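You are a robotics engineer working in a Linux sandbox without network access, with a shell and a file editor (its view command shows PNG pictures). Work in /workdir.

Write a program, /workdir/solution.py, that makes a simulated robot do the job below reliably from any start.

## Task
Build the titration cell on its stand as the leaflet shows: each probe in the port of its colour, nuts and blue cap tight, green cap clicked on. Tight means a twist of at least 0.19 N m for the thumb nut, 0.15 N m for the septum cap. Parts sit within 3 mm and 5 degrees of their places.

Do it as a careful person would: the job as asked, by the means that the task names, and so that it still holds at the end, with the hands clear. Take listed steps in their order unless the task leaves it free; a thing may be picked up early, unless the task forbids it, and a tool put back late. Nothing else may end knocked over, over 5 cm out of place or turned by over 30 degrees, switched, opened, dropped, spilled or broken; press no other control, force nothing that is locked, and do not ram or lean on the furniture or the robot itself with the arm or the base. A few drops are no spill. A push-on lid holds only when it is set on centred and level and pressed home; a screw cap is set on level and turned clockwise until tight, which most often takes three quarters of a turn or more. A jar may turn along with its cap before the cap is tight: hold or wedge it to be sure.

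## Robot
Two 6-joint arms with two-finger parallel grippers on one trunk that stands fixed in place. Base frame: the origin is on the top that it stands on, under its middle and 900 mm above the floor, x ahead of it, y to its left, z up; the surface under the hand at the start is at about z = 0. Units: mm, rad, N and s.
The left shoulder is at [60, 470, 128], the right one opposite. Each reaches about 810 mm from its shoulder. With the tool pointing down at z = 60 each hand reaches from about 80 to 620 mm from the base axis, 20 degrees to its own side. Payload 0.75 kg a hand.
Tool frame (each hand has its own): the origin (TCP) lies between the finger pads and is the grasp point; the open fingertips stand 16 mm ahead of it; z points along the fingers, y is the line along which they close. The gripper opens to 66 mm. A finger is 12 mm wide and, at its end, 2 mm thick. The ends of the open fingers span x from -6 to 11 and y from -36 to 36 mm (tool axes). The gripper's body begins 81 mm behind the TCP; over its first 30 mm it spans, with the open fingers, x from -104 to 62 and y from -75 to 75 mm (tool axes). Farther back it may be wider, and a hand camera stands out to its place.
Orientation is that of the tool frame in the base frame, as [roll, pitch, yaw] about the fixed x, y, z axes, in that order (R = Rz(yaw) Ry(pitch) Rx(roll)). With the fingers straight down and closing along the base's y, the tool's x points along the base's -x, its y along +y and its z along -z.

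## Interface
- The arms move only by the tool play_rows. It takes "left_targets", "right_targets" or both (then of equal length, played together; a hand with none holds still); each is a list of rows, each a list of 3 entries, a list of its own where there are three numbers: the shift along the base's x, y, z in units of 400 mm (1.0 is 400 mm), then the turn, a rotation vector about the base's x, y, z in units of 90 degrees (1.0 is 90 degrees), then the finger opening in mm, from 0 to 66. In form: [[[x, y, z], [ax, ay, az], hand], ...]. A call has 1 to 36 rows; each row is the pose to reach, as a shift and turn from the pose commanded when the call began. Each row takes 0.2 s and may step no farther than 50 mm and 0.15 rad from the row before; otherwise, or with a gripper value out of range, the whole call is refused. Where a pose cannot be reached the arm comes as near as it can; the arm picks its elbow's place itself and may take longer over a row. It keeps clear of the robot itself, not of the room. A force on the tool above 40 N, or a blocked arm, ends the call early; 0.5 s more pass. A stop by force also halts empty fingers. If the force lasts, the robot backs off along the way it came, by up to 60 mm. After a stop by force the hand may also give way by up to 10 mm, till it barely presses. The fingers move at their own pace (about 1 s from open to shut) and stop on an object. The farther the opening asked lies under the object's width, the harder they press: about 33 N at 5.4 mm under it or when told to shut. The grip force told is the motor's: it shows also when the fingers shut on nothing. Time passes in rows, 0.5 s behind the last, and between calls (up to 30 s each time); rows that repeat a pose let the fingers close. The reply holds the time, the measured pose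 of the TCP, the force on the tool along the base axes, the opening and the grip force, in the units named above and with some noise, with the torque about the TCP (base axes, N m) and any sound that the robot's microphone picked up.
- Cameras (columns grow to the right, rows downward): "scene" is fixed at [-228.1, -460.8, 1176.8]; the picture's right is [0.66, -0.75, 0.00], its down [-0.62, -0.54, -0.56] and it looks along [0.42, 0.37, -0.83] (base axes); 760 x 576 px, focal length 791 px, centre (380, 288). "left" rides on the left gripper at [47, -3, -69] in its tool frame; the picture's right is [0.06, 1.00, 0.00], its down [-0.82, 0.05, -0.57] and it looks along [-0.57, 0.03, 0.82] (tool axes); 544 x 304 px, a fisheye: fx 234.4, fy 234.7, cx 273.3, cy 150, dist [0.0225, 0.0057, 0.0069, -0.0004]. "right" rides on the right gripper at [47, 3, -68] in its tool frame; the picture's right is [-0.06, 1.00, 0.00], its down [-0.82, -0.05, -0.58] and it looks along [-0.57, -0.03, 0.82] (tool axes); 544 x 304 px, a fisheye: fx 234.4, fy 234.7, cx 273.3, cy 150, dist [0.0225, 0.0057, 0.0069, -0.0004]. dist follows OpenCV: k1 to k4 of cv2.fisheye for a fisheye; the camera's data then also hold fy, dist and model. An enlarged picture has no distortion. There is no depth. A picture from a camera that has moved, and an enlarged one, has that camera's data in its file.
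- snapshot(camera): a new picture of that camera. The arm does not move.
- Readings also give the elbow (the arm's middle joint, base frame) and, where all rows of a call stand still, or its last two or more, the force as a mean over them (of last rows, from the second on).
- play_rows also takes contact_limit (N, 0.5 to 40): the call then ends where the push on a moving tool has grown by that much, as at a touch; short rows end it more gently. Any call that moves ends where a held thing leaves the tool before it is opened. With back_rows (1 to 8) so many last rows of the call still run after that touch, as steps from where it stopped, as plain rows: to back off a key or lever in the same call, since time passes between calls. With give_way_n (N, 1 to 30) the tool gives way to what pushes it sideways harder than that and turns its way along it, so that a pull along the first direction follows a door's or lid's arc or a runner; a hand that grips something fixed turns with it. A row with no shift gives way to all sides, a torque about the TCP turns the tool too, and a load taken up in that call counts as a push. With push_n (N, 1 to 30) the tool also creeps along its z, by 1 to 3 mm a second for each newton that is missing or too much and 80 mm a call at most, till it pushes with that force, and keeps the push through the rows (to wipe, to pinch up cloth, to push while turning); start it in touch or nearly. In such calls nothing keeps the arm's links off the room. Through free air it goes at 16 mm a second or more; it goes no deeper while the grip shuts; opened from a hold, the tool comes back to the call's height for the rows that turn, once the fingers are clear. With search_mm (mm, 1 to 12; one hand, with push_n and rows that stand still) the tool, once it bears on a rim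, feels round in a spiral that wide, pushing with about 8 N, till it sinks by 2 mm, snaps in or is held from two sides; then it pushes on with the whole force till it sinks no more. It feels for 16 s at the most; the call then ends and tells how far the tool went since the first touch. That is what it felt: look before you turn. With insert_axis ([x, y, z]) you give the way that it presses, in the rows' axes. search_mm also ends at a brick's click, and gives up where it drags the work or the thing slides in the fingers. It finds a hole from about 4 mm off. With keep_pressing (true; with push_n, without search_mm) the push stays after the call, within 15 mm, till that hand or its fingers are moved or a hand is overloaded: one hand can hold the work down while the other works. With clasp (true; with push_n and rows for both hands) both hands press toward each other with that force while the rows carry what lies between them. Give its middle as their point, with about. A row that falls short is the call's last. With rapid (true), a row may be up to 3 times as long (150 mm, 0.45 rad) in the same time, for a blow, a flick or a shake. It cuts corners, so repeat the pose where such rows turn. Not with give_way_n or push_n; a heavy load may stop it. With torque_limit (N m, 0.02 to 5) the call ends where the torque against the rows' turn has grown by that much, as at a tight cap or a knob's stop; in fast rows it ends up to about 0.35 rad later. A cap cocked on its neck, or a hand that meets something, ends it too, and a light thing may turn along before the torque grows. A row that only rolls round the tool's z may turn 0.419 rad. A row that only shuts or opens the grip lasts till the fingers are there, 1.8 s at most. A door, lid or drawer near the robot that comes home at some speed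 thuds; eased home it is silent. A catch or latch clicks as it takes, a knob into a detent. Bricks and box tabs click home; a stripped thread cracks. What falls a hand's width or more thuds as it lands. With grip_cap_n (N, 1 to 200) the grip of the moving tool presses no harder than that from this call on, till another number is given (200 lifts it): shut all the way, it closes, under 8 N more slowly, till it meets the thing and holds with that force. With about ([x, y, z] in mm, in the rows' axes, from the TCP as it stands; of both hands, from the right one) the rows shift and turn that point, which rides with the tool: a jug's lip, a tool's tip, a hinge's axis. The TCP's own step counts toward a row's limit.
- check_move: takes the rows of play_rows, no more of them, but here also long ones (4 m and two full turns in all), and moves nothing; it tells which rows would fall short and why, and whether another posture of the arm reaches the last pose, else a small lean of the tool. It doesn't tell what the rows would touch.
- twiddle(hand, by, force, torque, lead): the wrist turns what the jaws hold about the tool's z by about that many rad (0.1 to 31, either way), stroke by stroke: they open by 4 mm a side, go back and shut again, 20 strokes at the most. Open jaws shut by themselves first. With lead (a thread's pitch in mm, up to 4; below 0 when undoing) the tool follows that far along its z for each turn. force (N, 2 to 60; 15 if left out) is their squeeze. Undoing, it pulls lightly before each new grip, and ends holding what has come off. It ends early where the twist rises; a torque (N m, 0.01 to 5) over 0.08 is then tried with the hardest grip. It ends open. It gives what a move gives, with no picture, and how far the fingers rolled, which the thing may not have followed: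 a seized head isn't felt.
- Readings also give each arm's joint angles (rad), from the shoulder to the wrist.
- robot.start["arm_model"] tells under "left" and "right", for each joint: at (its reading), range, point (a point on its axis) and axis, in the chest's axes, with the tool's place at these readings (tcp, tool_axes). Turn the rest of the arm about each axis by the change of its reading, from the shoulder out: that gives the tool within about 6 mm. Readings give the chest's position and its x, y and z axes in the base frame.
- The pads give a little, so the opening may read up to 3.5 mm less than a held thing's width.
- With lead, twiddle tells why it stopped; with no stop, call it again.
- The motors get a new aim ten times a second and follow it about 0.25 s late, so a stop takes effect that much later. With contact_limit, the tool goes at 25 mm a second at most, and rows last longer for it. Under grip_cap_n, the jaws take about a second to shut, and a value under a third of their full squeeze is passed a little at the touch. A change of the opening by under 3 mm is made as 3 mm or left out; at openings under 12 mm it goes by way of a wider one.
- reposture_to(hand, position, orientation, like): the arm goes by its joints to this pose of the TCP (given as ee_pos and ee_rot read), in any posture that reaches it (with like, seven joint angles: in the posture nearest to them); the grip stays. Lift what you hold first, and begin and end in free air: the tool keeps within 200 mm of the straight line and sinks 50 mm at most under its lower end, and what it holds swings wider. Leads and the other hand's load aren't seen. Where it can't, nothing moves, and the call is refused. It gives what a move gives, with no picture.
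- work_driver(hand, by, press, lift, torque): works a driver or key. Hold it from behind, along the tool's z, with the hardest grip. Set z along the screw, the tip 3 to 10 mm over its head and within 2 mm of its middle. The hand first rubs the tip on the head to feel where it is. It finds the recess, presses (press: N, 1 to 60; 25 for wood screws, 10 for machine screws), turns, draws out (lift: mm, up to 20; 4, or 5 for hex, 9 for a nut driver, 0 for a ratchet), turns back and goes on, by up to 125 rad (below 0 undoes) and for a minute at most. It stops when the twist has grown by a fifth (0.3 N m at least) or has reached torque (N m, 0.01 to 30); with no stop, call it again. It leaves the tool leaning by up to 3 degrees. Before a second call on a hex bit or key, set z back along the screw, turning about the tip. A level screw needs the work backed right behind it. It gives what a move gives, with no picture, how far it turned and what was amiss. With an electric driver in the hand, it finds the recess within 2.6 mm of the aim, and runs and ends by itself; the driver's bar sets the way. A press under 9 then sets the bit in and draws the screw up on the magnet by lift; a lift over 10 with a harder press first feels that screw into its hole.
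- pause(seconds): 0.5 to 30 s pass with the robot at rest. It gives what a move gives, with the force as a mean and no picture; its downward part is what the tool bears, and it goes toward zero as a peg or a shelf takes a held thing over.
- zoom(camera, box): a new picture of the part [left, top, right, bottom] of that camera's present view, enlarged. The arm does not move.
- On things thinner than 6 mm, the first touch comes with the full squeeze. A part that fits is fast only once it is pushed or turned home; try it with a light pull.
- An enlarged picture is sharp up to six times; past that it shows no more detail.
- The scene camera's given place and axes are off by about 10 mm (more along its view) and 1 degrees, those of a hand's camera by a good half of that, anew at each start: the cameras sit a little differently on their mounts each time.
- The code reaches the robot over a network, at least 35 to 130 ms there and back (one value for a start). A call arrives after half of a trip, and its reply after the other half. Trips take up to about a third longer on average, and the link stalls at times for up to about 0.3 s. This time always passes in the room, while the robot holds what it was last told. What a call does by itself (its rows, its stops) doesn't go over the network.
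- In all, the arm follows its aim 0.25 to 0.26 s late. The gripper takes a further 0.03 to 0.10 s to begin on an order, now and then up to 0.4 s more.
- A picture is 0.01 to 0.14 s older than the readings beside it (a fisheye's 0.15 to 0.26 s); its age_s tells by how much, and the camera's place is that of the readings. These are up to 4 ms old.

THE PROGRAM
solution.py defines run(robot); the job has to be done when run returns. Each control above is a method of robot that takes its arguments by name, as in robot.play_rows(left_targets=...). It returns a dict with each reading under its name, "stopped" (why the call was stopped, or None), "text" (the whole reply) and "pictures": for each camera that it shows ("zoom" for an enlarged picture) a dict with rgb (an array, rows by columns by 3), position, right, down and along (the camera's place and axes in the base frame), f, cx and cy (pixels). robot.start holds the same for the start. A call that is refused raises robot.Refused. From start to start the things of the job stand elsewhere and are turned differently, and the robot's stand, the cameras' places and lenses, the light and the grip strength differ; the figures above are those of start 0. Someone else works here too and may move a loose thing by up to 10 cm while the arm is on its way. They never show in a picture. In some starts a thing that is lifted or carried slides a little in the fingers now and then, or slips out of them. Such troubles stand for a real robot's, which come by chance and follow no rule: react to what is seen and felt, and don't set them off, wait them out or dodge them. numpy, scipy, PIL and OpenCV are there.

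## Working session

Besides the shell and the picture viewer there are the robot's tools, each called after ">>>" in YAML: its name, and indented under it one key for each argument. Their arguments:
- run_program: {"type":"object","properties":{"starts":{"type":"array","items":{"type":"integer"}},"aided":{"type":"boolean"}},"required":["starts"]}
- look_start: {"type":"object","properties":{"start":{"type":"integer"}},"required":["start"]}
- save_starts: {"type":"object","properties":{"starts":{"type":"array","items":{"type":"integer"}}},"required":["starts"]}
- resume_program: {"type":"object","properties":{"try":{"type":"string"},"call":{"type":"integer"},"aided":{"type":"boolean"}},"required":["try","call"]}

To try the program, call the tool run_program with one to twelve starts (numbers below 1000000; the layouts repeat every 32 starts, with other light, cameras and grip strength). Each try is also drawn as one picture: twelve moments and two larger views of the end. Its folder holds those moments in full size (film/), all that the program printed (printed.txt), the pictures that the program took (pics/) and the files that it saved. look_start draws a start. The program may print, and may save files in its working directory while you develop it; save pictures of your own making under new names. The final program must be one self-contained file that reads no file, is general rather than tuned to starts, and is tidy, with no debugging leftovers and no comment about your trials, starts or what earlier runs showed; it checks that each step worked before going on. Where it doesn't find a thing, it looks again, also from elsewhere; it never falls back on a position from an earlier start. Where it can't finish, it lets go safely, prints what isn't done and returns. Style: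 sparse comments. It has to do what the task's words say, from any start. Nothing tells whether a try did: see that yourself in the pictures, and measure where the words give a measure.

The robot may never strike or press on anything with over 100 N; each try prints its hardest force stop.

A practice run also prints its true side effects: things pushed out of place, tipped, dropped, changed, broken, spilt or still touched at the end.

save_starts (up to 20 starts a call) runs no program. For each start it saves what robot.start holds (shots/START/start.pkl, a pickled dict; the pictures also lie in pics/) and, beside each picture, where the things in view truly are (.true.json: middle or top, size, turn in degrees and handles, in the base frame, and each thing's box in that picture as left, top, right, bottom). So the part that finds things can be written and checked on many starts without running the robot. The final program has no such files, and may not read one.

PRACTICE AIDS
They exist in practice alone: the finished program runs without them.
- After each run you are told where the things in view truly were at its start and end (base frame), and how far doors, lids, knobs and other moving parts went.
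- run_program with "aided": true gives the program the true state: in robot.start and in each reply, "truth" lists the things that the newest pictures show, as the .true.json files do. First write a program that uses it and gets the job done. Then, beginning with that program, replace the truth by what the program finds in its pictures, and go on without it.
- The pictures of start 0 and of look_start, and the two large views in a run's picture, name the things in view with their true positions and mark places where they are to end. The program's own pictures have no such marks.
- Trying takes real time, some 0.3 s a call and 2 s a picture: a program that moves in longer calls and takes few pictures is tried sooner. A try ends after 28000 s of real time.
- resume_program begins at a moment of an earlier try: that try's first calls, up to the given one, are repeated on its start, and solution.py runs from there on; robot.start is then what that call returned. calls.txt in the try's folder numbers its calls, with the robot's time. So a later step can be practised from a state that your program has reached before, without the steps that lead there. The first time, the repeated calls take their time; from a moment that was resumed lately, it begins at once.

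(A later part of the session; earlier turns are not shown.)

```bash
cd /workdir; cat src/45_plan.py
```

```text
# ---------------------------------------------------------------- planning

Stance = namedtuple("Stance", "cost index above")
Plan = namedtuple("Plan", "cost side hold slope grip")
Drag = namedtuple("Drag", "cost rod shift swept blocking")
Thread = namedtuple("Thread", "pitch turns torque")
TILTS = 0, 12, 24, 33, 40, 45
STEEP = TILTS + (52, 58, 64)


@dataclass(frozen=True)
class Hold:
    """How a part is pinched: its width there, the height of the fingertips and their offsets from its axis,
    the hand's angles to choose from (degrees), and the share of the usual margins that is kept."""
    width: float
    tips: float
    wall: float = 0.0
    back: float = 0.0
    pad: float = 2.0
    spare: float = 22.0
    release: float = 8.0
    lift: float = 70.0
    step: int = 15
    tilts: tuple = TILTS
    leans: tuple = (0,)
    skews: tuple = (0,)
    care: float = 1.0

    @property
    def opening(self):
        return self.width + self.spare

    def grips(self, tilt=0, lean=0, skew=0, wall=1):
        """Poses of the tool in the part's frame, all round the part."""
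        tilt, lean = tilt * DEG, lean * DEG
        height = self.tips + 8 * np.cos(tilt) + (9.5 - self.pad) * np.sin(tilt) + abs(lean) * self.width / 2
        slope = rot(EZ * skew * DEG) @ rot(EX * lean) @ rot(-EY * tilt) @ DOWN @ pose((-self.pad, 0, 8 - TIP))
        return [rot(EZ * yaw * DEG) @ pose((-self.back, wall * self.wall, height)) @ slope
                for yaw in range(0, 360, self.step)]

    def ways(self):
        """How far the hand slopes, with its grips, the most upright first."""
        ways = product(self.tilts, self.leans, self.skews, (1, -1) if self.wall else (1,))
        return sorted(((way[0] + 2 * abs(way[1]) + abs(way[2]) / 2, self.grips(*way)) for way in ways),
                      key=lambda way: way[0])

    def finer(self):
        return replace(self, tilts=tuple(range(self.tilts[0], self.tilts[-1] + 1, 4)), spare=min(self.spare, 12),
                       step=self.step if self.back else 10, care=.4)

    def cramped(self, shape):
        """For a part that only has to be got out of a corner."""
        return replace(self.finer(), tilts=tuple(range(0, 55, 6)), lift=45, skews=(0, -18, 18) if self.back else (0,),
                       leans=tuple(range(-24, 25, 8)) if shape.width < 45 else (0,))


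HOLDS = {
    "centring ring": Hold(8.2, 7.5, wall=34.7, spare=16),
    "glass": Hold(3, 58, wall=45.7, spare=18, lift=60),
    "cross": Hold(10, 3, back=16, pad=3.5, spare=14, step=90),
    "seal ring": Hold(11, 3, wall=44.5, spare=16),
    "head": Hold(21, PLATE + 2.5),
    "nut": Hold(26.4, 3.5, pad=0, spare=18),
    "septum": Hold(19.4, 7),
    "blue cap": Hold(31.3, 4, pad=0, spare=18),
    "drain tube": Hold(14, 88, spare=12, lift=82, tilts=STEEP),
    "dosing tip": Hold(14, 88, spare=12, lift=82, tilts=STEEP),
    "electrode": Hold(16, 88, spare=12, lift=82, tilts=STEEP),
    "drying tube": Hold(24.2, 50, spare=12, lift=50, tilts=STEEP),
    "green cap": Hold(24.8, 3, spare=18),
}
# The fingers reach the bottom of the glass only nearly shut, and with the hand turned to pass between the rods.
INTO_GLASS = Hold(10, 4.5, back=-14, pad=3.5, spare=12, release=4, lift=120, step=90, tilts=(13,))
TURNING_LIFT = 36.0
ROD = Hold(6, 54, back=-8, spare=26, lift=60, tilts=STEEP)
LONGEST_PULL = 125.0
# The stand, pulled by a rod, turns like a trailer whose hitch has a length between these.
HITCHES = 110, 400


def with_margin(points, reach=0.0):
    """Adds to each point the room it needs, which grows with its distance from the fingertips."""
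    return np.c_[points, .05 * np.minimum(norm(points, axis=1) + reach, 300)]


@cache
def hand_points(opening):
    fingers = finger_shapes(0).surface(6)
    fingers = fingers[fingers[:, 2] < TIP - 5]
    return [with_margin(fingers + np.sign(fingers[:, 1:2]) * EY * opening / 2), with_margin(HAND.surface(11))]


def supposed(thing, moved):
    if moved.get(thing) is not None:
        return moved[thing]
    return supposed(thing.parent, moved) @ thing.local if isinstance(thing.parent, Thing) else thing.T


def backed(T, by, slant):
    """A tool pose drawn back: straight up, or along the fingers."""
    return T @ pose(-EZ * by) if slant else pose(EZ * by) @ T


class Room:
    """What an arm has to keep clear of, with some things moved or (None) taken away."""
    FOREARM_POINTS = with_margin(FOREARM.surface(22), 300)

    def __init__(self, world, side, moved={}, more=()):
        bodies = [*world.fixtures(), *more]
        bodies += [(t.shape, supposed(t, moved)) for t in world.things if t.known and moved.get(t, 0) is not None]
        self.side, self.limb = side, world.limbs[side]
        self.solids = [(solid, inv(T)) for shape, T in bodies for solid in shape.solids]
        corners = [carry(T, solid.corners) for shape, T in bodies for solid in shape.solids]
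        self.low, self.high = np.array([c.min(0) for c in corners]), np.array([c.max(0) for c in corners])

    def gap(self, points, margins, most, floor=True):
        margins = np.broadcast_to(margins, len(points))
        least = min((points[:, 2] - margins).min(), most) if floor else most
        low, high = self.low - most - margins.max(), self.high + most + margins.max()
        for i in np.flatnonzero(((low < points.max(0)) & (high > points.min(0))).all(1)):
            near = ((points > low[i]) & (points < high[i])).all(1)
            if near.any():
                solid, back = self.solids[i]
                least = min(least, (solid.distance(carry(back, points[near])) - margins[near]).min())
        return least

    def arm_gap(self, q, opening, load=None, most=18.0, care=1.0):
        frames = chain(self.side, q)
        clouds = [(frames[-1], points) for points in hand_points(round(opening))]
        clouds += [(frames[2], self.FOREARM_POINTS)] + ([] if load is None else [(frames[-1], load)])
        return min(self.gap(carry(T, points[:, :3]), points[:, 3] * care, most) for T, points in clouds)

    def stance(self, tools, opening, column, care=1.0, slant=False):
        """The cost, index and upper joint angles of the best tool pose to come down to, or None."""
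        options, best = [], None
        for i, T in enumerate(tools):
            ends = (solve_joints(self.side, backed(T, height, slant)) for height in (column, 0))
            ends = list(takewhile(lambda q: self.limb.allows(q, SPARE * max(care, 0)), ends))
            if len(ends) == 2 and abs(ends[0] - ends[1]).max() < 1:
                options.append((12 * abs(ends[1][3]) + ends[1][5] ** 2 / 2 + 2 / ends[0][2] ** 2, i, ends))
        for cost, i, (high, low) in sorted(options, key=lambda option: option[:2]):
            if best and cost >= best.cost:
                break
            gap = 7.0
            for share in np.linspace(0, 1, int(column / 30) + 2):
                if gap > 1:
                    q = follow(self.side, low + (high - low) * share, backed(tools[i], column * share, slant))
                    gap = self.arm_gap(q, opening, most=gap, care=care)
            cost += (7 - gap) ** 2 / 2
            if gap > 1 and not (best and cost >= best.cost):
                best = Stance(cost, i, high)
        return best

    def some_stance(self, tools, opening, column, slant=False):
        """A stance for a move that was planned before, if need be with less margin than then."""
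        for care in (1, .4, -.3):
            stance = self.stance(tools, opening, column, care, slant)
            if stance:
                return stance
        raise Trouble("there is no room for the hand")

    def route(self, start, goal, opening, load=None):
        """Waypoints from start to goal, by way of raised postures where the straight way is not free."""
        nodes = [start, *raised(self.side, start), *raised(self.side, goal), goal]
        half, last = len(nodes) // 2, len(nodes) - 1

        @cache
        def free(a, b, margin, care):
            ends = [self.arm_gap(q, opening, load, care=care) for q in (start, goal)]
            shares = np.linspace(0, 1, int(joint_travel(nodes[a], nodes[b]) / min(22, 6 + margin)) + 2)[1:]
            for share in sorted(shares, key=lambda share: share * 7.3 % 1):
                q = nodes[a] + (nodes[b] - nodes[a]) * share
                needed = min(margin, *(gap - 2 + joint_travel(q, end) * margin / 160
                                       for gap, end in zip(ends, (start, goal))))
                if not self.limb.allows(q, -.01) or self.arm_gap(q, opening, load, needed + 1, care) < needed:
                    return False
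            return True

        ways = [list(dict.fromkeys((0, a, b, last))) for a in range(half) for b in range(half, last + 1)]
        ways.sort(key=lambda way: sum(joint_travel(nodes[a], nodes[b]) + 40 for a, b in zip(way, way[1:])))
        for margins, way in product(((16, 1), (8, 1), (2, 1), (2, .3)), ways):
            if all(free(*leg, *margins) for leg in sorted(zip(way, way[1:]), key=lambda leg: leg[0] < half <= leg[1])):
                return [nodes[i] for i in way[1:]]
        raise Trouble("there is no free way for the arm")


def raised(side, q):
    """Postures with the wrist higher and, as needed or by choice, nearer, or with the hand swung up."""
    x, y, z = chain(side, q)[4, :3, 3] - shoulder(side)
    for rise, share, swung in ((50, 1, 0), (110, 1, 0), (180, 1, 0), (270, 1, 0), (60, .75, 0), (180, .7, 0),
                               (300, .6, 0), (60, 1, .2), (150, 1, .3)):
        height = min(z + rise, 500)
        radius = np.clip(np.hypot(x, y) * share, 220, np.sqrt(592 ** 2 - height ** 2))
        change = posture(side, radius, 0, height + 128 - LINKS[5, 2])[1:3] - q[1:3]
        up = q + np.r_[0, change, 0, 0, 0]
        if abs(q[3]) < .6:
            up[4] = np.clip(q[4] - change.sum() - swung, .3, 2)
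        yield up
    for slant in (False, True):
        yield follow(side, q, backed(chain(side, q)[-1], 90, slant))


class Seat:
    """Where a part of a kind is let go. It may first touch at mouth above that, comes down from column,
    is pressed with push, may stand high by slack while it is held, and has some play sideways."""

    def __init__(self, kind, parent, nominal, mouth=0.0, column=0.0, push=6.0, slack=4.0, play=.7,
                 thread=None, glass=None):
        self.kind, self.parent, self.nominal, self.column = kind, parent, nominal, max(column, mouth + 28)
        self.mouth, self.push, self.slack, self.play, self.thread = mouth, push, slack, play, thread
        self.inside = mouth - min(mouth, 7) / 2
        self.glass, self.hold = glass, INTO_GLASS if glass else HOLDS[kind]
        self.keyed = kind == "head" and parent is not GROUND

    @property
    def local(self):
        """In the glass, the seat lies halfway between its axis and the stand's."""
        return pose(self.glass.local[:3, 3] * (.5, .5, 0)) @ self.nominal if self.glass else self.nominal

    @property
    def T(self):
        return self.parent.T @ self.local

    def options(self, grip):
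        """The poses on its parent that a part in this grip may be given."""
        if self.glass:
            return [self.local @ rot(EZ * (np.arctan2(-y, -x) - yaw_of(grip))) for x, y in RODS]
        return [self.local @ rot(EZ * yaw * DEG) for yaw in range(0, 360, 360 if self.keyed else 15)]

    def offset(self, thing):
        """A part's tilt, its distance from the seat's axis and its height above the seat."""
        T = inv(self.T) @ thing.T
        return angle_between(T[:3, 2], EZ), norm(T[:2, 3]), T[2, 3]

    def guides(self, thing):
        tilt, aside, height = self.offset(thing)
        return self.mouth and tilt < 10 * DEG and aside < 4 and height < self.inside

    def has(self, thing):
        if not thing.fitted or self.thread:
            return thing.fitted and self.guides(thing)
        if self.kind == "green cap":
            return thing.snapped
        tilt, aside, height = self.offset(thing)
        return tilt < 4.5 * DEG and aside < (1.8 if self.glass else 2.5) and height + tilt * thing.shape.width / 4 < 2.8


def seats(world):
    """The parts' seats, in the leaflet's order."""
    stand, head = world["stand"], world["head"]

    def on(kind, parent, z, at=(0, 0), **more):
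        return Seat(kind, parent, pose((*at, z)), **more)

    return [on("centring ring", stand, DECK + 1, mouth=6, column=130),
            on("glass", stand, DECK + 1, mouth=17, column=130, play=1.5),
            on("cross", stand, DECK + 5, column=120, push=0, play=1.7, glass=world["glass"]),
            on("seal ring", stand, HEAD_HEIGHT - 13, mouth=8, column=55),
            on("head", stand, HEAD_HEIGHT - 1, mouth=29, push=8),
            *[on("nut", stand, ROD_TOP - 8, rod, mouth=8, slack=5, thread=Thread(1, 5.6, .3)) for rod in RODS],
            on("septum", head, 25.5, mouth=7, push=16),
            on("blue cap", head, 27, mouth=13, slack=8, thread=Thread(3, 2, .26)),
            *[on(kind, head, PLATE - depth, PORTS[kind], mouth=depth, push=8) for kind, depth in
              (("drain tube", 66), ("dosing tip", 66), ("electrode", 66), ("drying tube", 13))],
            on("green cap", world["drying tube"], 71, mouth=9, push=24)]


def room_for(world, side, thing, parent, moved={}):
    """The room without a part that is taken from parent or set on it. See INTO_GLASS for the cross."""
    gone = [thing] + [world["glass"], parent] * (thing.kind == "cross" and parent is not GROUND)
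    return Room(world, side, {**moved, **dict.fromkeys(gone)})


def plan_picks(world, thing, start, hold, keyed=False, moved={}):
    """Yields ways to take a thing at start, the most upright first; if keyed, one for each turn about it."""
    rooms = {side: Room(world, side, {**moved, thing: None}) for side in SIDES if reach(side, start[:3, 3]) < 830}
    for (slope, grips), side in product(hold.ways(), rooms):
        for choice in [[grip] for grip in grips] if keyed else [grips]:
            stance = rooms[side].stance([start @ grip for grip in choice], hold.opening, hold.lift, hold.care)
            if stance:
                yield Plan(slope + stance.cost, side, hold, slope, choice[stance.index])


def plan_place(world, thing, picks, seat, failed=(), moved={}):
    """The best of the picks with which the thing can be set on the seat, or None."""
    rooms, best = {side: room_for(world, side, thing, seat.parent, moved) for side in SIDES}, None
    for plan in picks:
        if best and plan.slope >= best.cost:
            break
        failures = sum((other.side, other.slope, other.hold) == (plan.side, plan.slope, plan.hold) for other in failed)
        stance = failures < 3 and rooms[plan.side].stance(
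            [seat.parent.T @ local @ plan.grip for local in seat.options(plan.grip)],
            plan.hold.width + plan.hold.release, seat.column, plan.hold.care if seat.parent is not GROUND else 1)
        if stance and not (best and best.cost <= plan.cost + stance.cost + 14 * failures):
            best = plan._replace(cost=plan.cost + stance.cost + 14 * failures)
    return best


def plan_transfer(world, thing, start, seat, hold, failed=(), moved={}):
    """The best plan by which one arm takes the thing from start to its seat, or None."""
    return plan_place(world, thing, plan_picks(world, thing, start, hold, seat.keyed, moved), seat, failed, moved)


def plan_turn(world, thing):
    """The arm that can spin its upright hand round a nut or a cap."""
    hold, plans = HOLDS[thing.kind], []
    grips = hold.grips()
    for care, (side, limb) in product((1, .3), world.limbs.items()):
        room = Room(world, side, {thing: None})
        stance = room.stance([thing.T @ grip for grip in grips], hold.opening, TURNING_LIFT, care)
        if stance:
            q = solve_joints(side, thing.T @ grips[stance.index])
            if all(room.arm_gap(np.r_[q[:5], roll], hold.opening, care=care) > 0 for roll in np.linspace(-2.7, 2.7, 12)):
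                cost = stance.cost + joint_travel(limb.angles, q) / 100 - 100 * care
                plans.append(Plan(cost, side, replace(hold, lift=TURNING_LIFT), 0, grips[stance.index]))
    if not plans:
        raise Trouble(f"no arm has room to turn the {thing.kind}")
    return min(plans, key=lambda plan: plan.cost)


def slot_seat(world, kind, slot):
    return Seat(kind, world["rack"], slot, RACK_TOP - slot[2, 3], HOLDS[kind].lift)


def plan_probe(world, seat, failed=(), moved={}):
    """A probe's seat, or its twin's free slot as a stop from which the other arm takes it on, and the plan; or None."""
    thing, twin = world[seat.kind], TWINS.get(seat.kind)
    for hold in (seat.hold, seat.hold.finer()):
        plan, penalty = plan_transfer(world, thing, thing.T, seat, hold, failed, moved), 100 * (hold.care < 1)
        if plan:
            return seat, plan._replace(cost=plan.cost + penalty)
        if twin and (world[twin].fitted or world[twin] in moved):
            stop = slot_seat(world, seat.kind, pose(SLOTS[twin]))
            onward = plan_transfer(world, thing, stop.T, seat, hold, failed, moved)
            plan = onward and plan_transfer(world, thing, thing.T, stop, hold, failed, moved)
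            if plan:
                return stop, plan._replace(cost=max(plan.cost, onward.cost) + 28 + penalty)


def plan_order(world, waiting):
    """About the highest cost of a move, and the order of the seats in which the probes least hinder each other."""
    @cache
    def best(left):
        moved, orders = {world[seat.kind]: seat.T for seat in waiting if seat not in left}, []
        for seat in left:
            move, rest = plan_probe(world, seat, (), moved), best(tuple(other for other in left if other is not seat))
            orders.append((norm([move[1].cost if move else 999, rest[0]], 6), [seat] + rest[1]))
        return min(orders, key=lambda order: order[0], default=(0, []))

    return best(tuple(waiting))


def free_spots(world, thing, avoid):
    """Places on the table or the mat where the thing has room, with how much."""
    spots = np.array([(x, y, 9.0) for x in range(20, 680, 16) for y in range(-640, 641, 16)])
    spots = spots[np.minimum(reach("left", spots), reach("right", spots)) < 600]
    bodies = world.fixtures() + [(t.shape, t.T) for t in world.things if t.known and t is not thing] + avoid
    gaps = np.min([solid.distance(carry(inv(T), spots + EZ * z)) for shape, T in bodies for solid in shape.solids
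                   for z in (0, 55) if solid.high[2] > 5], axis=0) - thing.shape.width / 2
    for spot, gap in zip(spots[gaps > 15], gaps[gaps > 15]):
        height = world.ground_at(thing, spot)[0]
        if height != 2:
            yield np.array([*spot[:2], height]), gap


def plan_relay(world, thing, goal, onward=lambda T: True, avoid=[], failed=()):
    """A stop on the table, from which the thing can go onward to the goal, and the plan to get there; or None."""
    def strain(place, gap):
        there = min(max(reach(side, place), reach(side, thing.middle), 570) for side in sides)
        further = min(max(reach(side, place), 520) + max(reach(side, goal), 480) for side in SIDES)
        return there + 2 * further - 2 * min(gap, 70) + .05 * norm(place - thing.middle)

    for hold in (HOLDS[thing.kind], HOLDS[thing.kind].cramped(thing.shape)):
        picks = sorted(plan_picks(world, thing, thing.T, hold), key=lambda plan: plan.cost)
        sides, tried = {plan.side for plan in picks}, []
        picks = sorted((plan for side in sides for plan in [p for p in picks if p.side == side][:8]),
                       key=lambda plan: plan.slope)
        for place, _ in sorted(free_spots(world, thing, avoid) if picks else [], key=lambda spot: strain(*spot)):
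            if len(tried) < 70 and all(norm(place - other) > 30 for other in tried):
                tried.append(place)
                stop = Seat(thing.kind, GROUND, pose(place, EZ * yaw_of(thing.T)), column=hold.lift, push=0)
                plan = plan_place(world, thing, picks, stop, failed)
                if plan and onward(stop.T):
                    return stop, plan


def plan_move(world, thing, seat, failed=()):
    """The seat itself or a stop on the way to it, and the plan to take the thing there; or None."""
    if thing.kind in SLOTS:
        return plan_probe(world, seat, failed)
    for hold in (seat.hold, seat.hold.finer()):
        plan = plan_transfer(world, thing, thing.T, seat, hold, failed)
        move = (seat, plan) if plan else plan_relay(
            world, thing, seat.T[:3, 3], lambda T: plan_transfer(world, thing, T, seat, hold), failed=failed)
        if move:
            return move
    return plan_relay(world, thing, seat.T[:3, 3], failed=failed)


def upright_room(world, place):
    """By how many mm the better arm can reach past a place with its hand upright above the cell."""
    rooms = []
    for side, limb in world.limbs.items():
        x, y, _ = place - shoulder(side)
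        radius, waist = np.hypot(x, y), (np.arctan2(y, x) - limb.errors[0]) * SIDES[side]
        rooms.append(min(524 - radius, radius - 230, (waist - LOWEST[0] - SPARE[0]) * radius))
    return max(rooms)


def probe_lean(T, probes):
    """How far (degrees) a hand has to lean to bring the probes from their rack to a stand at T."""
    def lean(side, place, z):
        tilts = np.arange(0, 91, 2) * DEG
        x, y, _ = place - shoulder(side)
        fits = np.hypot(np.hypot(x, y) - 200 * np.sin(tilts), z - 128 + 200 * np.cos(tilts)) < 590
        beyond = max(0, LOWEST[0] + SPARE[0] - np.arctan2(y, x) * SIDES[side]) * np.hypot(x, y)
        return tilts[fits].min(initial=np.pi / 2) / DEG + beyond / 4

    return max(min(max(lean(side, probe.middle, 200), lean(side, carry(T, [*PORTS[probe.kind], 0]), 270))
                   for side in SIDES) for probe in probes)


def site_room(world, T):
    return min(upright_room(world, place) for place in carry(T, np.c_[RODS + [(0, 0)], np.zeros(4)]))


def trail(T, rod, shift, hitch, share=1.0):
    """The stand's pose when one rod has been pulled by shift; the rest swings in behind it, as a trailer does."""
    ahead = swing(T[:3, :3] @ rod * (1, 1, 0), shift)[2]
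    turn = ahead - 2 * np.arctan(np.tan(ahead / 2) * np.exp(-norm(shift) * share / hitch))
    return pose(carry(T, rod) + shift * share, EZ * turn) @ rot(log(T)[:3]) @ pose(-rod)


def pulled(side, foot, shift):
    """The frame of a rod's foot after a pull, turned along with the arm."""
    before = (foot[:3, 3] - shoulder(side)) * (1, 1, 0)
    return pose(foot[:3, 3] + shift, swing(before, before + shift))


def plan_pull(world, rod, shift, moved={}):
    """How to pull a rod by shift, or else by a part of it: that part and the plan, in the frame of the rod's foot."""
    stand = world["stand"]
    foot, shift = pose(carry(stand.T, rod)), shift / np.ceil(norm(shift) / LONGEST_PULL)
    for care, part in product((1, .4), [shift * share for share in (1, .6, .35) if share == 1 or share * norm(shift) > 40]):
        ends, plans = [trail(stand.T, rod, part, hitch) for hitch in HITCHES], []
        for side in SIDES:
            rooms = [Room(world, side, {**moved, stand: T}) for T in (stand.T, *ends)]
            end, space = pulled(side, foot, part), (ROD.opening, ROD.lift, care, True)
            for tilt in ROD.tilts:
                grips = [grip for grip in ROD.grips(tilt) if world.limbs[side].allows(solve_joints(side, foot @ grip))
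                         and all(room.stance([end @ grip], *space) for room in rooms[1:])]
                stance = rooms[0].stance([foot @ grip for grip in grips], *space)
                if stance:
                    plans.append(Plan(tilt + stance.cost, side, ROD, tilt, grips[stance.index]))
                    break
        if plans:
            return part, min(plans, key=lambda plan: plan.cost)


def plan_drag(world, probes, upright):
    """Where to pull the stand so that the probes and, if upright, the threads are easier to reach; or None."""
    stand = world["stand"]

    def strain(T):
        room = site_room(world, T) if upright else 99
        return max(probe_lean(T, probes), 40) + 1.5 * max(0, 24 - room) + 500 * (room < 4)

    present = strain(stand.T)
    small = [t for t in world.things if t.known and t.parent is GROUND and t.kind in HOLDS]
    fixed = Room(world, "left", dict.fromkeys(small + world.group(stand)))
    outline = stand.shape.solids[0].surface(14)
    outline = outline[(outline[:, 2] < 5) & (abs(outline[:, :2]).max(1) > 70)] * (1, 1, 0)
    at_first, options = fixed.gap(carry(stand.T, outline), 0, 15, floor=False), []
    for at, x, y in product(RODS, range(-420, 201, 15), range(-300, 301, 15)):
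        rod, shift = np.array([*at, 0]), np.array([x, y, 0.0])
        if norm(shift) > 25 and angle_between(stand.T[:3, :3] @ rod, shift) < 80 * DEG:
            cost = max(strain(trail(stand.T, rod, shift, hitch)) for hitch in HITCHES) + .04 * norm(shift)
            options.append((cost, rod, shift))
    best = None
    for cost, rod, shift in sorted(options, key=lambda option: option[0]):
        if cost > min(present, 300, best.cost if best else 300):
            break
        shares = np.linspace(0, 1, int(norm(shift) / 20) + 2)[1:]
        swept = [(trail(stand.T, rod, shift, hitch, share), share) for share in shares[::-1] for hitch in HITCHES]
        if any(fixed.gap(carry(T, outline), 0, 15, floor=False) < min(12, at_first - 3 + share * norm(shift) / 15)
               for T, share in swept):
            continue
        swept = [T for T, _ in swept]
        blocking = [t for t in small if min(stand.shape.solids[0].distance(carry(inv(T) @ t.T, t.shape.corners)).min()
                                            - 14 * (k < 2) for k, T in enumerate(swept)) < 8]
        cost += 4 * len(blocking)
        if (not best or cost < best.cost) and plan_pull(world, rod, shift, dict.fromkeys(blocking)):
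            best = Drag(cost, rod, shift, swept, blocking)
    return best
```

```bash
cd /workdir; cat src/50_job.py src/90_run.py
```

```text
# ---------------------------------------------------------------- looking

Sight = namedtuple("Sight", "seen missed")
WIDE = [100, 0, 444, 150]
TILES = [[x, y, x + 380, y + 288] for x, y in ((90, 30), (330, 130), (60, 200), (290, 288))]
# Views of the table from a hand: radius, bearing, height, tilt and roll.
OUTLOOKS = [(280, 10, 315, 0, 40), (450, -5, 340, 30, 0), (320, -35, 315, 0, -70),
            (450, -40, 340, 30, 0), (450, -72, 340, 25, 0), (300, -70, 315, 0, 70)]
PARKED = 240, 60, 315


def outlook(side, radius, bearing, z, tilt=0, roll=0):
    return posture(side, radius, bearing * DEG * SIDES[side], z, tilt * DEG, roll * DEG * SIDES[side])


def box_of(thing, T=None, grow=0.0):
    corners = thing.shape.corners
    return carry(thing.T if T is None else T, list(product(*zip(corners.min(0) - grow, corners.max(0) + grow))))


def cells_around(place):
    return np.array([(place[0] + x, place[1] + y, 0) for x in (-45, 45) for y in (-45, 45)])


class Lookout:
    """Takes pictures and moves the arms through free air."""

    def __init__(self, robot):
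        self.robot, self.world = robot, World()
        self.arms = {side: Arm(robot, limb) for side, limb in self.world.limbs.items()}
        self.lenses, self.chance = robot.start["pictures"], np.random.default_rng(0)

    def look(self, source, box=None):
        """Takes a picture and tells which known things it shows, or fails to show, in their places."""
        world = self.world
        if box is None:
            world.take_in(source, self.robot.snapshot(camera=source)["pictures"][source])
        else:
            world.take_in(source, self.robot.zoom(camera=source, box=box)["pictures"]["zoom"])
        if source in self.arms and not self.arms[source].held:
            world.see_fingers()
        matches = world.track_all().items()
        return Sight({thing for thing, match in matches if match.seen},
                     {thing for thing, match in matches if match.missed})

    def look_at(self, source, *points):
        lens, scene = self.lenses[source], source == "scene"
        points = carry(inv((self.world.scene if scene else self.world.limbs[source].mount).T), np.vstack(points))
        angle = np.arccos(unit(points)[:, 2:])
        uv = unit(points[:, :2]) * (np.tan(angle) if scene else angle) * lens["f"] + (lens["cx"], lens["cy"])
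        bounds = np.array([(0, 0), (760, 576)] if scene else [(80, 0), (464, 220)])
        half = np.clip(np.ptp(uv, axis=0) / 2 + 8, 50, np.ptp(bounds, axis=0) / 2)
        middle = np.clip((uv.min(0) + uv.max(0)) / 2, bounds[0] + half, bounds[1] - half)
        return self.look(source, [int(v) for v in (*(middle - half), *(middle + half))])

    def travel(self, arm, goal, opening=None):
        """Goes to a posture, once the other arm is out of the way."""
        for other in self.arms.values():
            if other is not arm:
                self.park(other)
        self.go(arm, goal, opening or arm.opening)

    def go(self, arm, goal, opening):
        arm.withdraw()
        other = next(other.limb for other in self.arms.values() if other is not arm)
        room, load = Room(self.world, arm.side, {arm.held: None}, other.bodies() + [(finger_shapes(66), other.T)]), None
        if arm.held:
            load = with_margin(carry(arm.held.local, arm.held.shape.surface(8)))
        way = room.route(arm.limb.angles, goal, max(opening, arm.limb.width), load)
        arm.opening = opening
        arm.go(*way)

    def park(self, arm):
        goal = outlook(arm.side, *PARKED)
        if joint_travel(arm.limb.angles, goal) > 100:
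            self.go(arm, goal, arm.opening)

    def survey(self):
        """Finds all things and, from seeing them with each hand, the errors of the arms."""
        world = self.world
        for side, arm in self.arms.items():
            arm.shift(EZ * (315 - arm.limb.T[2, 3]), step=30)
            arm.go(outlook(side, 280, -20, 315), outlook(side, *PARKED))
        for box in [None] + TILES:
            self.look("scene", box)
            if box is None:
                world.find_leaflet()
            world.discover_all()
        for side, arm in self.arms.items():
            for view in OUTLOOKS:
                arm.go(outlook(side, *view))
                self.look(side, WIDE)
                world.discover_all()
            arm.go(outlook(side, *PARKED))
        self.look("scene")
        world.leaflet_score -= .1
        world.find_leaflet()
        world.discover_all()
        views = self.views(TABLE.mean(0))
        while not all(thing.known for thing in world.things) and next(views, None):
            world.discover_all()

    def check_table(self):
        """Notices things that someone has moved."""
        for thing in self.look("scene").missed:
            if thing.parent is GROUND and thing not in self.look_at("scene", box_of(thing, grow=110)).seen:
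                self.world.discover(thing, cells_around(thing.middle))

    def views(self, place):
        """Takes one picture after another, first of the surroundings of a place and then of all."""
        yield self.look_at("scene", place + circle(170, 0, n=8))
        for side in sorted(SIDES, key=lambda side: reach(side, place)):
            arm = self.arms[side]
            goals = [outlook(side, *view + self.chance.uniform(-1, 1, 5) * (20, 4, 15, 6, 50)) for view in OUTLOOKS]
            for goal in sorted(filter(arm.limb.allows, goals), key=lambda q: norm(chain(side, q)[-1, :3, 3] - place)):
                with suppress(Trouble):
                    self.travel(arm, goal)
                    yield self.look(side, WIDE)
            self.park(arm)
            for box in TILES:
                yield self.look("scene", box)

    def find(self, thing):
        """Searches for a thing that is not where it was."""
        self.world.declare(thing, False)
        for _ in self.views(thing.middle):
            if self.world.recover(thing) or thing.kind not in SLOTS and self.world.discover(thing):
                return
        raise Trouble(f"the {thing.kind} cannot be found")

    def sight(self, arm, thing):
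        """Looks at a thing with the hand's camera; it, or what it stands on, may have been moved meanwhile."""
        tips = carry(arm.limb.tool.T, [(0, y * (arm.limb.width / 2 + 14), z) for y in (-1, 1) for z in (TIP, -10)])
        for grow in (8, 25, 40):
            sight = self.look_at(arm.side, box_of(thing, grow=grow), tips)
            if thing in sight.seen or thing.kind == "glass" and thing.fitted:
                return
            suspect = thing if self.world.marker(thing.base) in sight.seen else thing.base
            suspect.unsettle()
        if thing.parent is GROUND and thing in self.look_at("scene", box_of(thing, grow=60)).seen:
            return
        self.find(suspect)
        raise Trouble(f"the {thing.kind} was not where it had been")

    def locate_stand(self, arm):
        """Measures anew where the stand is, with the scene camera and a hand's."""
        stand = self.world["stand"]
        marker = self.world.marker(stand)
        for _ in range(3):
            sights = [self.look_at(source, box_of(stand, grow=30)) for source in ("scene", arm.side)]
            if any(marker in sight.seen for sight in sights):
                return
            stand.unsettle()
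        self.find(stand)


# ---------------------------------------------------------------- handling parts

class Hands(Lookout):
    def settle(self, arm, part, goal, within, any_yaw=False):
        """Steers part, a pose in the tool frame, till it is sideways within so many mm of the goal."""
        for _ in range(4):
            arm.steer(part, goal, any_yaw=any_yaw)
            miss = pose_miss(arm.limb.tool.T @ part, goal)
            if norm(miss[3:5]) < within and abs(miss[5]) < 1.6:
                return
        if norm(miss[3:]) > 8:
            raise Trouble("the hand does not get to its place")

    def approach(self, arm, thing, plan):
        """Brings the open fingers round a thing."""
        def above():
            room = room_for(self.world, arm.side, thing, thing.parent)
            return room.some_stance([thing.T @ grip], hold.opening, hold.lift).above

        hold, grip = plan.hold, plan.grip
        self.travel(arm, above(), hold.opening)
        self.sight(arm, thing)
        if joint_travel(arm.limb.angles, above()) > 45:
            raise Trouble(f"the {thing.kind} was not where it had been")
        arm.exit = EZ, (thing.T @ grip)[:3, 3] + EZ * hold.lift
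        hover = min(thing.shape.height - hold.tips, 24) + 9
        arm.steer(inv(grip), pose(EZ * hover) @ thing.T, any_yaw=False, step=14)
        self.sight(arm, thing)
        self.settle(arm, inv(grip), thing.T, 1.0)

    def pick(self, arm, thing, plan):
        self.approach(arm, thing, plan)
        if not arm.pinch(plan.hold):
            thing.unsettle()
            raise Trouble(f"the fingers missed the {thing.kind}")
        if thing.parent is GROUND:
            thing.origin = thing.T
        thing.attach(arm.limb.tool)
        if plan.hold.leans[1:]:
            thing.loosen(spread(4, 12 * (thing.shape.turn > 0), 2, 1))
        thing.loosen(spread(2.5, 2, 1, 1) if plan.hold.wall else spread(1, 3 * (thing.shape.turn > 0), .8, .5))
        arm.held, arm.held_width = thing, arm.limb.width

    def watch(self, arm, seat, source):
        """Measures where the held part sits in the fingers and where its seat is."""
        thing, base = arm.held, seat.parent.base
        thing.loosen(spread(.3, .2, .2, .2))
        for grow in (0, 12, 24):
            grow += 20 * (source == "scene")
            sight = self.look_at(source, box_of(thing, grow=grow + 6), box_of(thing, seat.T, grow + 22))
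            astray = base and self.world.marker(base) in sight.missed
            if not astray and (source == "scene" or thing not in sight.missed):
                return
            (base if astray else thing).unsettle()
        if astray:
            self.locate_stand(arm)

    def insert(self, arm, seat, hold):
        """Carries the held part to its seat and gets it past the mouth."""
        def goal(height):
            return pose(EZ * height) @ seat.parent.T @ local

        def lower(*heights, **more):
            arm.steer(thing.local, *map(goal, heights), any_yaw=any_yaw, **more)

        def entered():
            return not seat.mouth or thing.snapped or seat.offset(thing)[2] < seat.inside

        thing = arm.held
        any_yaw, options = not (seat.keyed or seat.glass), seat.options(inv(thing.local))
        arm.withdraw()
        self.check_table()
        for _ in range(3):
            stance = room_for(self.world, arm.side, thing, seat.parent).some_stance(
                [seat.parent.T @ local @ inv(thing.local) for local in options], hold.width + hold.release, seat.column)
            local, before = options[stance.index], seat.T[:3, 3]
            self.travel(arm, stance.above)
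            self.watch(arm, seat, arm.side)
            if norm(seat.T[:3, 3] - before) < 12 and norm((thing.T - seat.T)[:2, 3]) < 20:
                break
        if seat.parent is not GROUND:
            thing.haunts[seat.parent] = local
        arm.exit = EZ, arm.limb.tool.T[:3, 3]
        if seat.column > seat.mouth + 50:
            lower(seat.column - 5, 85 if seat.glass else seat.mouth + 28, step=16)
            self.watch(arm, seat, arm.side)
        for _ in range(3):
            lower(seat.mouth + 9)
            self.watch(arm, seat, "scene")
            self.watch(arm, seat, arm.side)
            self.settle(arm, thing.local, goal(seat.mouth + 3.5), .6, any_yaw)
            with suppress(Stopped):
                lower(max(seat.mouth - 7, -1), step=4, touch=True)
            if entered():
                return
            arm.press(arm.limb.angles, seat.push)
            if entered():
                return
            arm.feel_for_hole(8)
            if entered():
                return
            arm.shift(EZ * 10)
            thing.loosen(spread(2, 1 - any_yaw, 1, 1))
            seat.parent.base.loosen(spread(0, .5, 1, 0))
        raise Trouble(f"the {thing.kind} does not go in")

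    def place(self, arm, seat, hold):
        """Sets the held part into its seat, presses it home and lets go of it."""
        thing = arm.held
        if not seat.guides(thing):
            self.insert(arm, seat, hold)
        if seat.offset(thing)[2] > seat.slack + 1:
            with suppress(Stopped):
                arm.shift(-EZ * seat.offset(thing)[2], step=5, touch=True, contact_limit=20)
        start = arm.limb.angles
        for newtons in (seat.push, 32) if thing.kind == "green cap" else (seat.push,):
            if newtons and not thing.snapped:
                arm.press(start, newtons)
        height = seat.offset(thing)[2]
        arm.relax()
        arm.held = None
        thing.attach(seat.parent)
        arm.set_opening(hold.width + hold.release)
        if seat.parent is GROUND:
            thing.reset(GROUND, pose((*thing.T[:2, 3], seat.T[2, 3]), EZ * yaw_of(thing.T)),
                        spread(.5, 4 * (thing.shape.turn > 0), 2, .5))
        else:
            high = height / 2 * (height > seat.slack)
            thing.reset(seat.parent, pose((*seat.local[:2, 3], seat.local[2, 3] + high), EZ * yaw_of(thing.local)),
                        spread(.8, 3 * (thing.shape.turn > 0), seat.play, 1 + high))
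        if seat.glass:
            seat.glass.loosen(spread(0, 0, .8, 0))

    def inspect(self, arm, thing):
        """Looks how a part sits that has been let go. Glass hardly shows, nor does what lies in it."""
        arm.withdraw()
        for _ in range(3):
            sights = [self.look_at(source, box_of(thing, grow=30)) for source in (arm.side, "scene")]
            if any(thing in sight.seen for sight in sights) or thing.kind in ("glass", "cross"):
                return
            thing.loosen(spread(2, 0, 1.5, 4))
        if all(thing in sight.missed for sight in sights):
            self.find(thing)

    def put_away(self, arm, hold):
        """Sets the held part down in its slot of the rack, or on a free spot of the table."""
        thing = arm.held
        if thing.kind in SLOTS:
            seats = [slot_seat(self.world, thing.kind, thing.haunts[self.world["rack"]])] * 2
        else:
            spots = sorted(free_spots(self.world, thing, []),
                           key=lambda spot: max(reach(arm.side, spot[0]), 450) - 2 * min(spot[1], 70))
            seats = [Seat(thing.kind, GROUND, T, column=hold.lift, push=0)
                     for T in [thing.origin] + [pose(place) for place, _ in spots[:300:10]]]
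        for seat in seats:
            if arm.held:
                with suppress(Trouble):
                    self.place(arm, seat, hold)

    def transfer(self, thing, seat, plan):
        """Takes a thing to a seat; if that fails, it is put away again."""
        arm = self.arms[plan.side]
        try:
            self.pick(arm, thing, plan)
            self.place(arm, seat, plan.hold)
        except (Trouble, self.robot.Refused):
            if arm.held:
                self.put_away(arm, plan.hold)
            raise
        if thing.fitted and not seat.thread:
            self.inspect(arm, thing)

    def turn(self, thing, thread, turns, easy=0.0):
        """Screws a nut or cap down by so many turns or till it is tight. Returns whether it is."""
        if not thing.fitted:
            raise Trouble(f"the {thing.kind} has come off")
        plan = plan_turn(self.world, thing)
        arm = self.arms[plan.side]
        if arm.exit is None or norm(pose_miss(arm.limb.tool.T, thing.T @ plan.grip)[3:]) > 2.5 \
                or angle_between(arm.limb.tool.T[:3, 2], -thing.T[:3, 2]) > 2 * DEG:
            self.approach(arm, thing, plan)
        try:
            went, tight = arm.screw(plan.hold, thread, turns * 2 * np.pi, easy * 2 * np.pi)
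        except Trouble:
            arm.set_opening(plan.hold.opening)
            arm.withdraw()
            raise
        thing.local = thing.local @ pose(-EZ * thread.pitch * went / (2 * np.pi))
        thing.loosen(spread(0, 0, 0, .8))
        thing.base.loosen(spread(0, 3, 2, 0))
        arm.withdraw()
        self.locate_stand(arm)
        return tight

    def pull(self, drag):
        """Draws the stand over the table by one of its rods."""
        def foot():
            return pose(carry(stand.T, drag.rod))

        stand = self.world["stand"]
        shift, plan = plan_pull(self.world, drag.rod, drag.shift) or (None, None)
        if not plan:
            raise Trouble("there is no room to pull the stand")
        arm, before = self.arms[plan.side], foot()
        stance = Room(self.world, arm.side).some_stance([foot() @ plan.grip], ROD.opening, ROD.lift, slant=True)
        self.travel(arm, stance.above, ROD.opening)
        self.locate_stand(arm)
        if norm(foot() - before) > 12:
            raise Trouble("the stand was not where it had been")
        arm.exit = -arm.limb.tool.T[:3, 2], arm.limb.tool.T[:3, 3]
        arm.steer(np.eye(4), backed(foot() @ plan.grip, 25, True), any_yaw=False)
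        self.look_at(arm.side, box_of(stand))
        self.settle(arm, np.eye(4), foot() @ plan.grip, 1.5)
        if not arm.pinch(ROD):
            raise Trouble("the fingers missed the rod")
        start = arm.limb.tool.T[:3, 3]
        with suppress(Stopped):
            arm.haul(pulled(arm.side, foot(), shift) @ plan.grip)
        shift = (arm.limb.tool.T[:3, 3] - start) * (1, 1, 0)
        stand.reset(GROUND, trail(stand.T, drag.rod, shift, 200), spread(.15, 12, 14, .2))
        arm.relax()
        arm.set_opening(ROD.opening)
        arm.exit = -arm.limb.tool.T[:3, 2], backed(arm.limb.tool.T, ROD.lift, True)[:3, 3]
        arm.withdraw()
        self.locate_stand(arm)


# ---------------------------------------------------------------- the job

class Job(Hands):
    def __init__(self, robot):
        super().__init__(robot)
        self.seats = seats(self.world)
        self.todo = list(self.seats)

    def persist(self, step, tries):
        """Repeats a step till it tells that it is done."""
        reason = "a step has failed again and again"
        for _ in range(tries):
            try:
                if step():
                    return
            except (Trouble, self.robot.Refused) as trouble:
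                reason = trouble
                if any(arm.held for arm in self.arms.values()):
                    break
        raise Trouble(reason)

    def need(self, *things):
        for thing in things:
            if not thing.known:
                self.find(thing)

    def arrange(self, waiting, upright):
        """Brings the stand to where the waiting probes can be put in and, if upright, the threads be turned."""
        def step():
            self.need(stand, world["rack"])
            if site_room(world, stand.T) > 4 if upright else plan_order(world, waiting)[0] < 95:
                return True
            drag = plan_drag(world, [world[seat.kind] for seat in waiting], upright)
            if not drag:
                return True
            for thing in drag.blocking:
                move = plan_relay(world, thing, drag.swept[0][:3, 3], avoid=[(stand.shape, T) for T in drag.swept])
                if not move:
                    raise Trouble(f"the {thing.kind} cannot be cleared out of the stand's way")
                self.transfer(thing, *move)
            self.pull(drag)

        world, stand = self.world, self.world["stand"]
        self.persist(step, 16)

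    def fit(self, seat):
        """Brings a part to its seat and takes it again, twice at most, if it does not sit right.
        A nut or cap is screwed down, short of tight."""
        def step():
            self.need(seat.parent.base, thing.base, thing)
            if not thing.fitted:
                move = plan_move(self.world, thing, seat, plans)
                if not move:
                    raise Trouble(f"no arm can bring the {thing.kind} to its place")
                plans.append(move[1])
                self.transfer(thing, *move)
            elif not seat.has(thing):
                hold = plans[-1].hold
                retakes.append(plans[-1]._replace(hold=replace(hold, spare=hold.release + 1)))
                self.transfer(thing, seat, retakes[-1])
            if seat.thread and seat.has(thing):
                self.turn(thing, seat.thread, seat.thread.turns - .6, seat.thread.turns - 1.2)
            nearly = thing.fitted and seat.offset(thing)[2] < seat.slack + 2 and thing.kind != "green cap"
            return seat.has(thing) or nearly and len(retakes) > 1

        thing = min((t for t in self.world.things if t.kind == seat.kind and not t.fitted),
                    key=lambda t: (not t.known, norm(t.middle - seat.T[:3, 3])))
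        plans, retakes = [], []
        self.persist(step, 10)
        return thing

    def fasten(self, last, thread):
        """Tightens all of a kind in turn, once the last is on, so that the head stays level."""
        others = [thing for thing in self.world.things if thing.kind == last.kind and thing is not last]
        if all(thing.fitted for thing in others):
            for thing in [last] + others + [last] * bool(others):
                self.persist(lambda: self.turn(thing, thread, 2.5), 5)

    def build(self):
        self.survey()
        self.work()

    def work(self):
        while self.todo:
            waiting = [seat for seat in self.todo if seat.kind in SLOTS]
            seat = self.todo[0]
            if seat is self.seats[0] or seat in waiting:
                self.arrange(waiting, upright=seat not in waiting)
            if seat in waiting:
                seat = plan_order(self.world, waiting)[1][0]
            thing = self.fit(seat)
            if seat.thread:
                self.fasten(thing, seat.thread)
            self.todo.remove(seat)

    def finish(self):
        """Takes the hands away, has a last look at the cell, and returns the seats that are not filled well."""
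        for arm in self.arms.values():
            with suppress(Trouble, self.robot.Refused):
                if arm.held:
                    arm.set_opening(arm.limb.width + 8)
                self.park(arm)
        if self.world["stand"].known:
            self.look_at("scene", box_of(self.world["stand"], grow=70))
        return [seat for seat in self.seats if seat in self.todo
                or not any(seat.has(thing) for thing in self.world.things if thing.kind == seat.kind)]
def run(robot):
    job = Job(robot)
    try:
        job.build()
    except (Trouble, robot.Refused) as trouble:
        print("Stopped:", trouble)
    left = job.finish()
    print("Not done: " + ", ".join(seat.kind for seat in left) if left else "The cell is built.")
```

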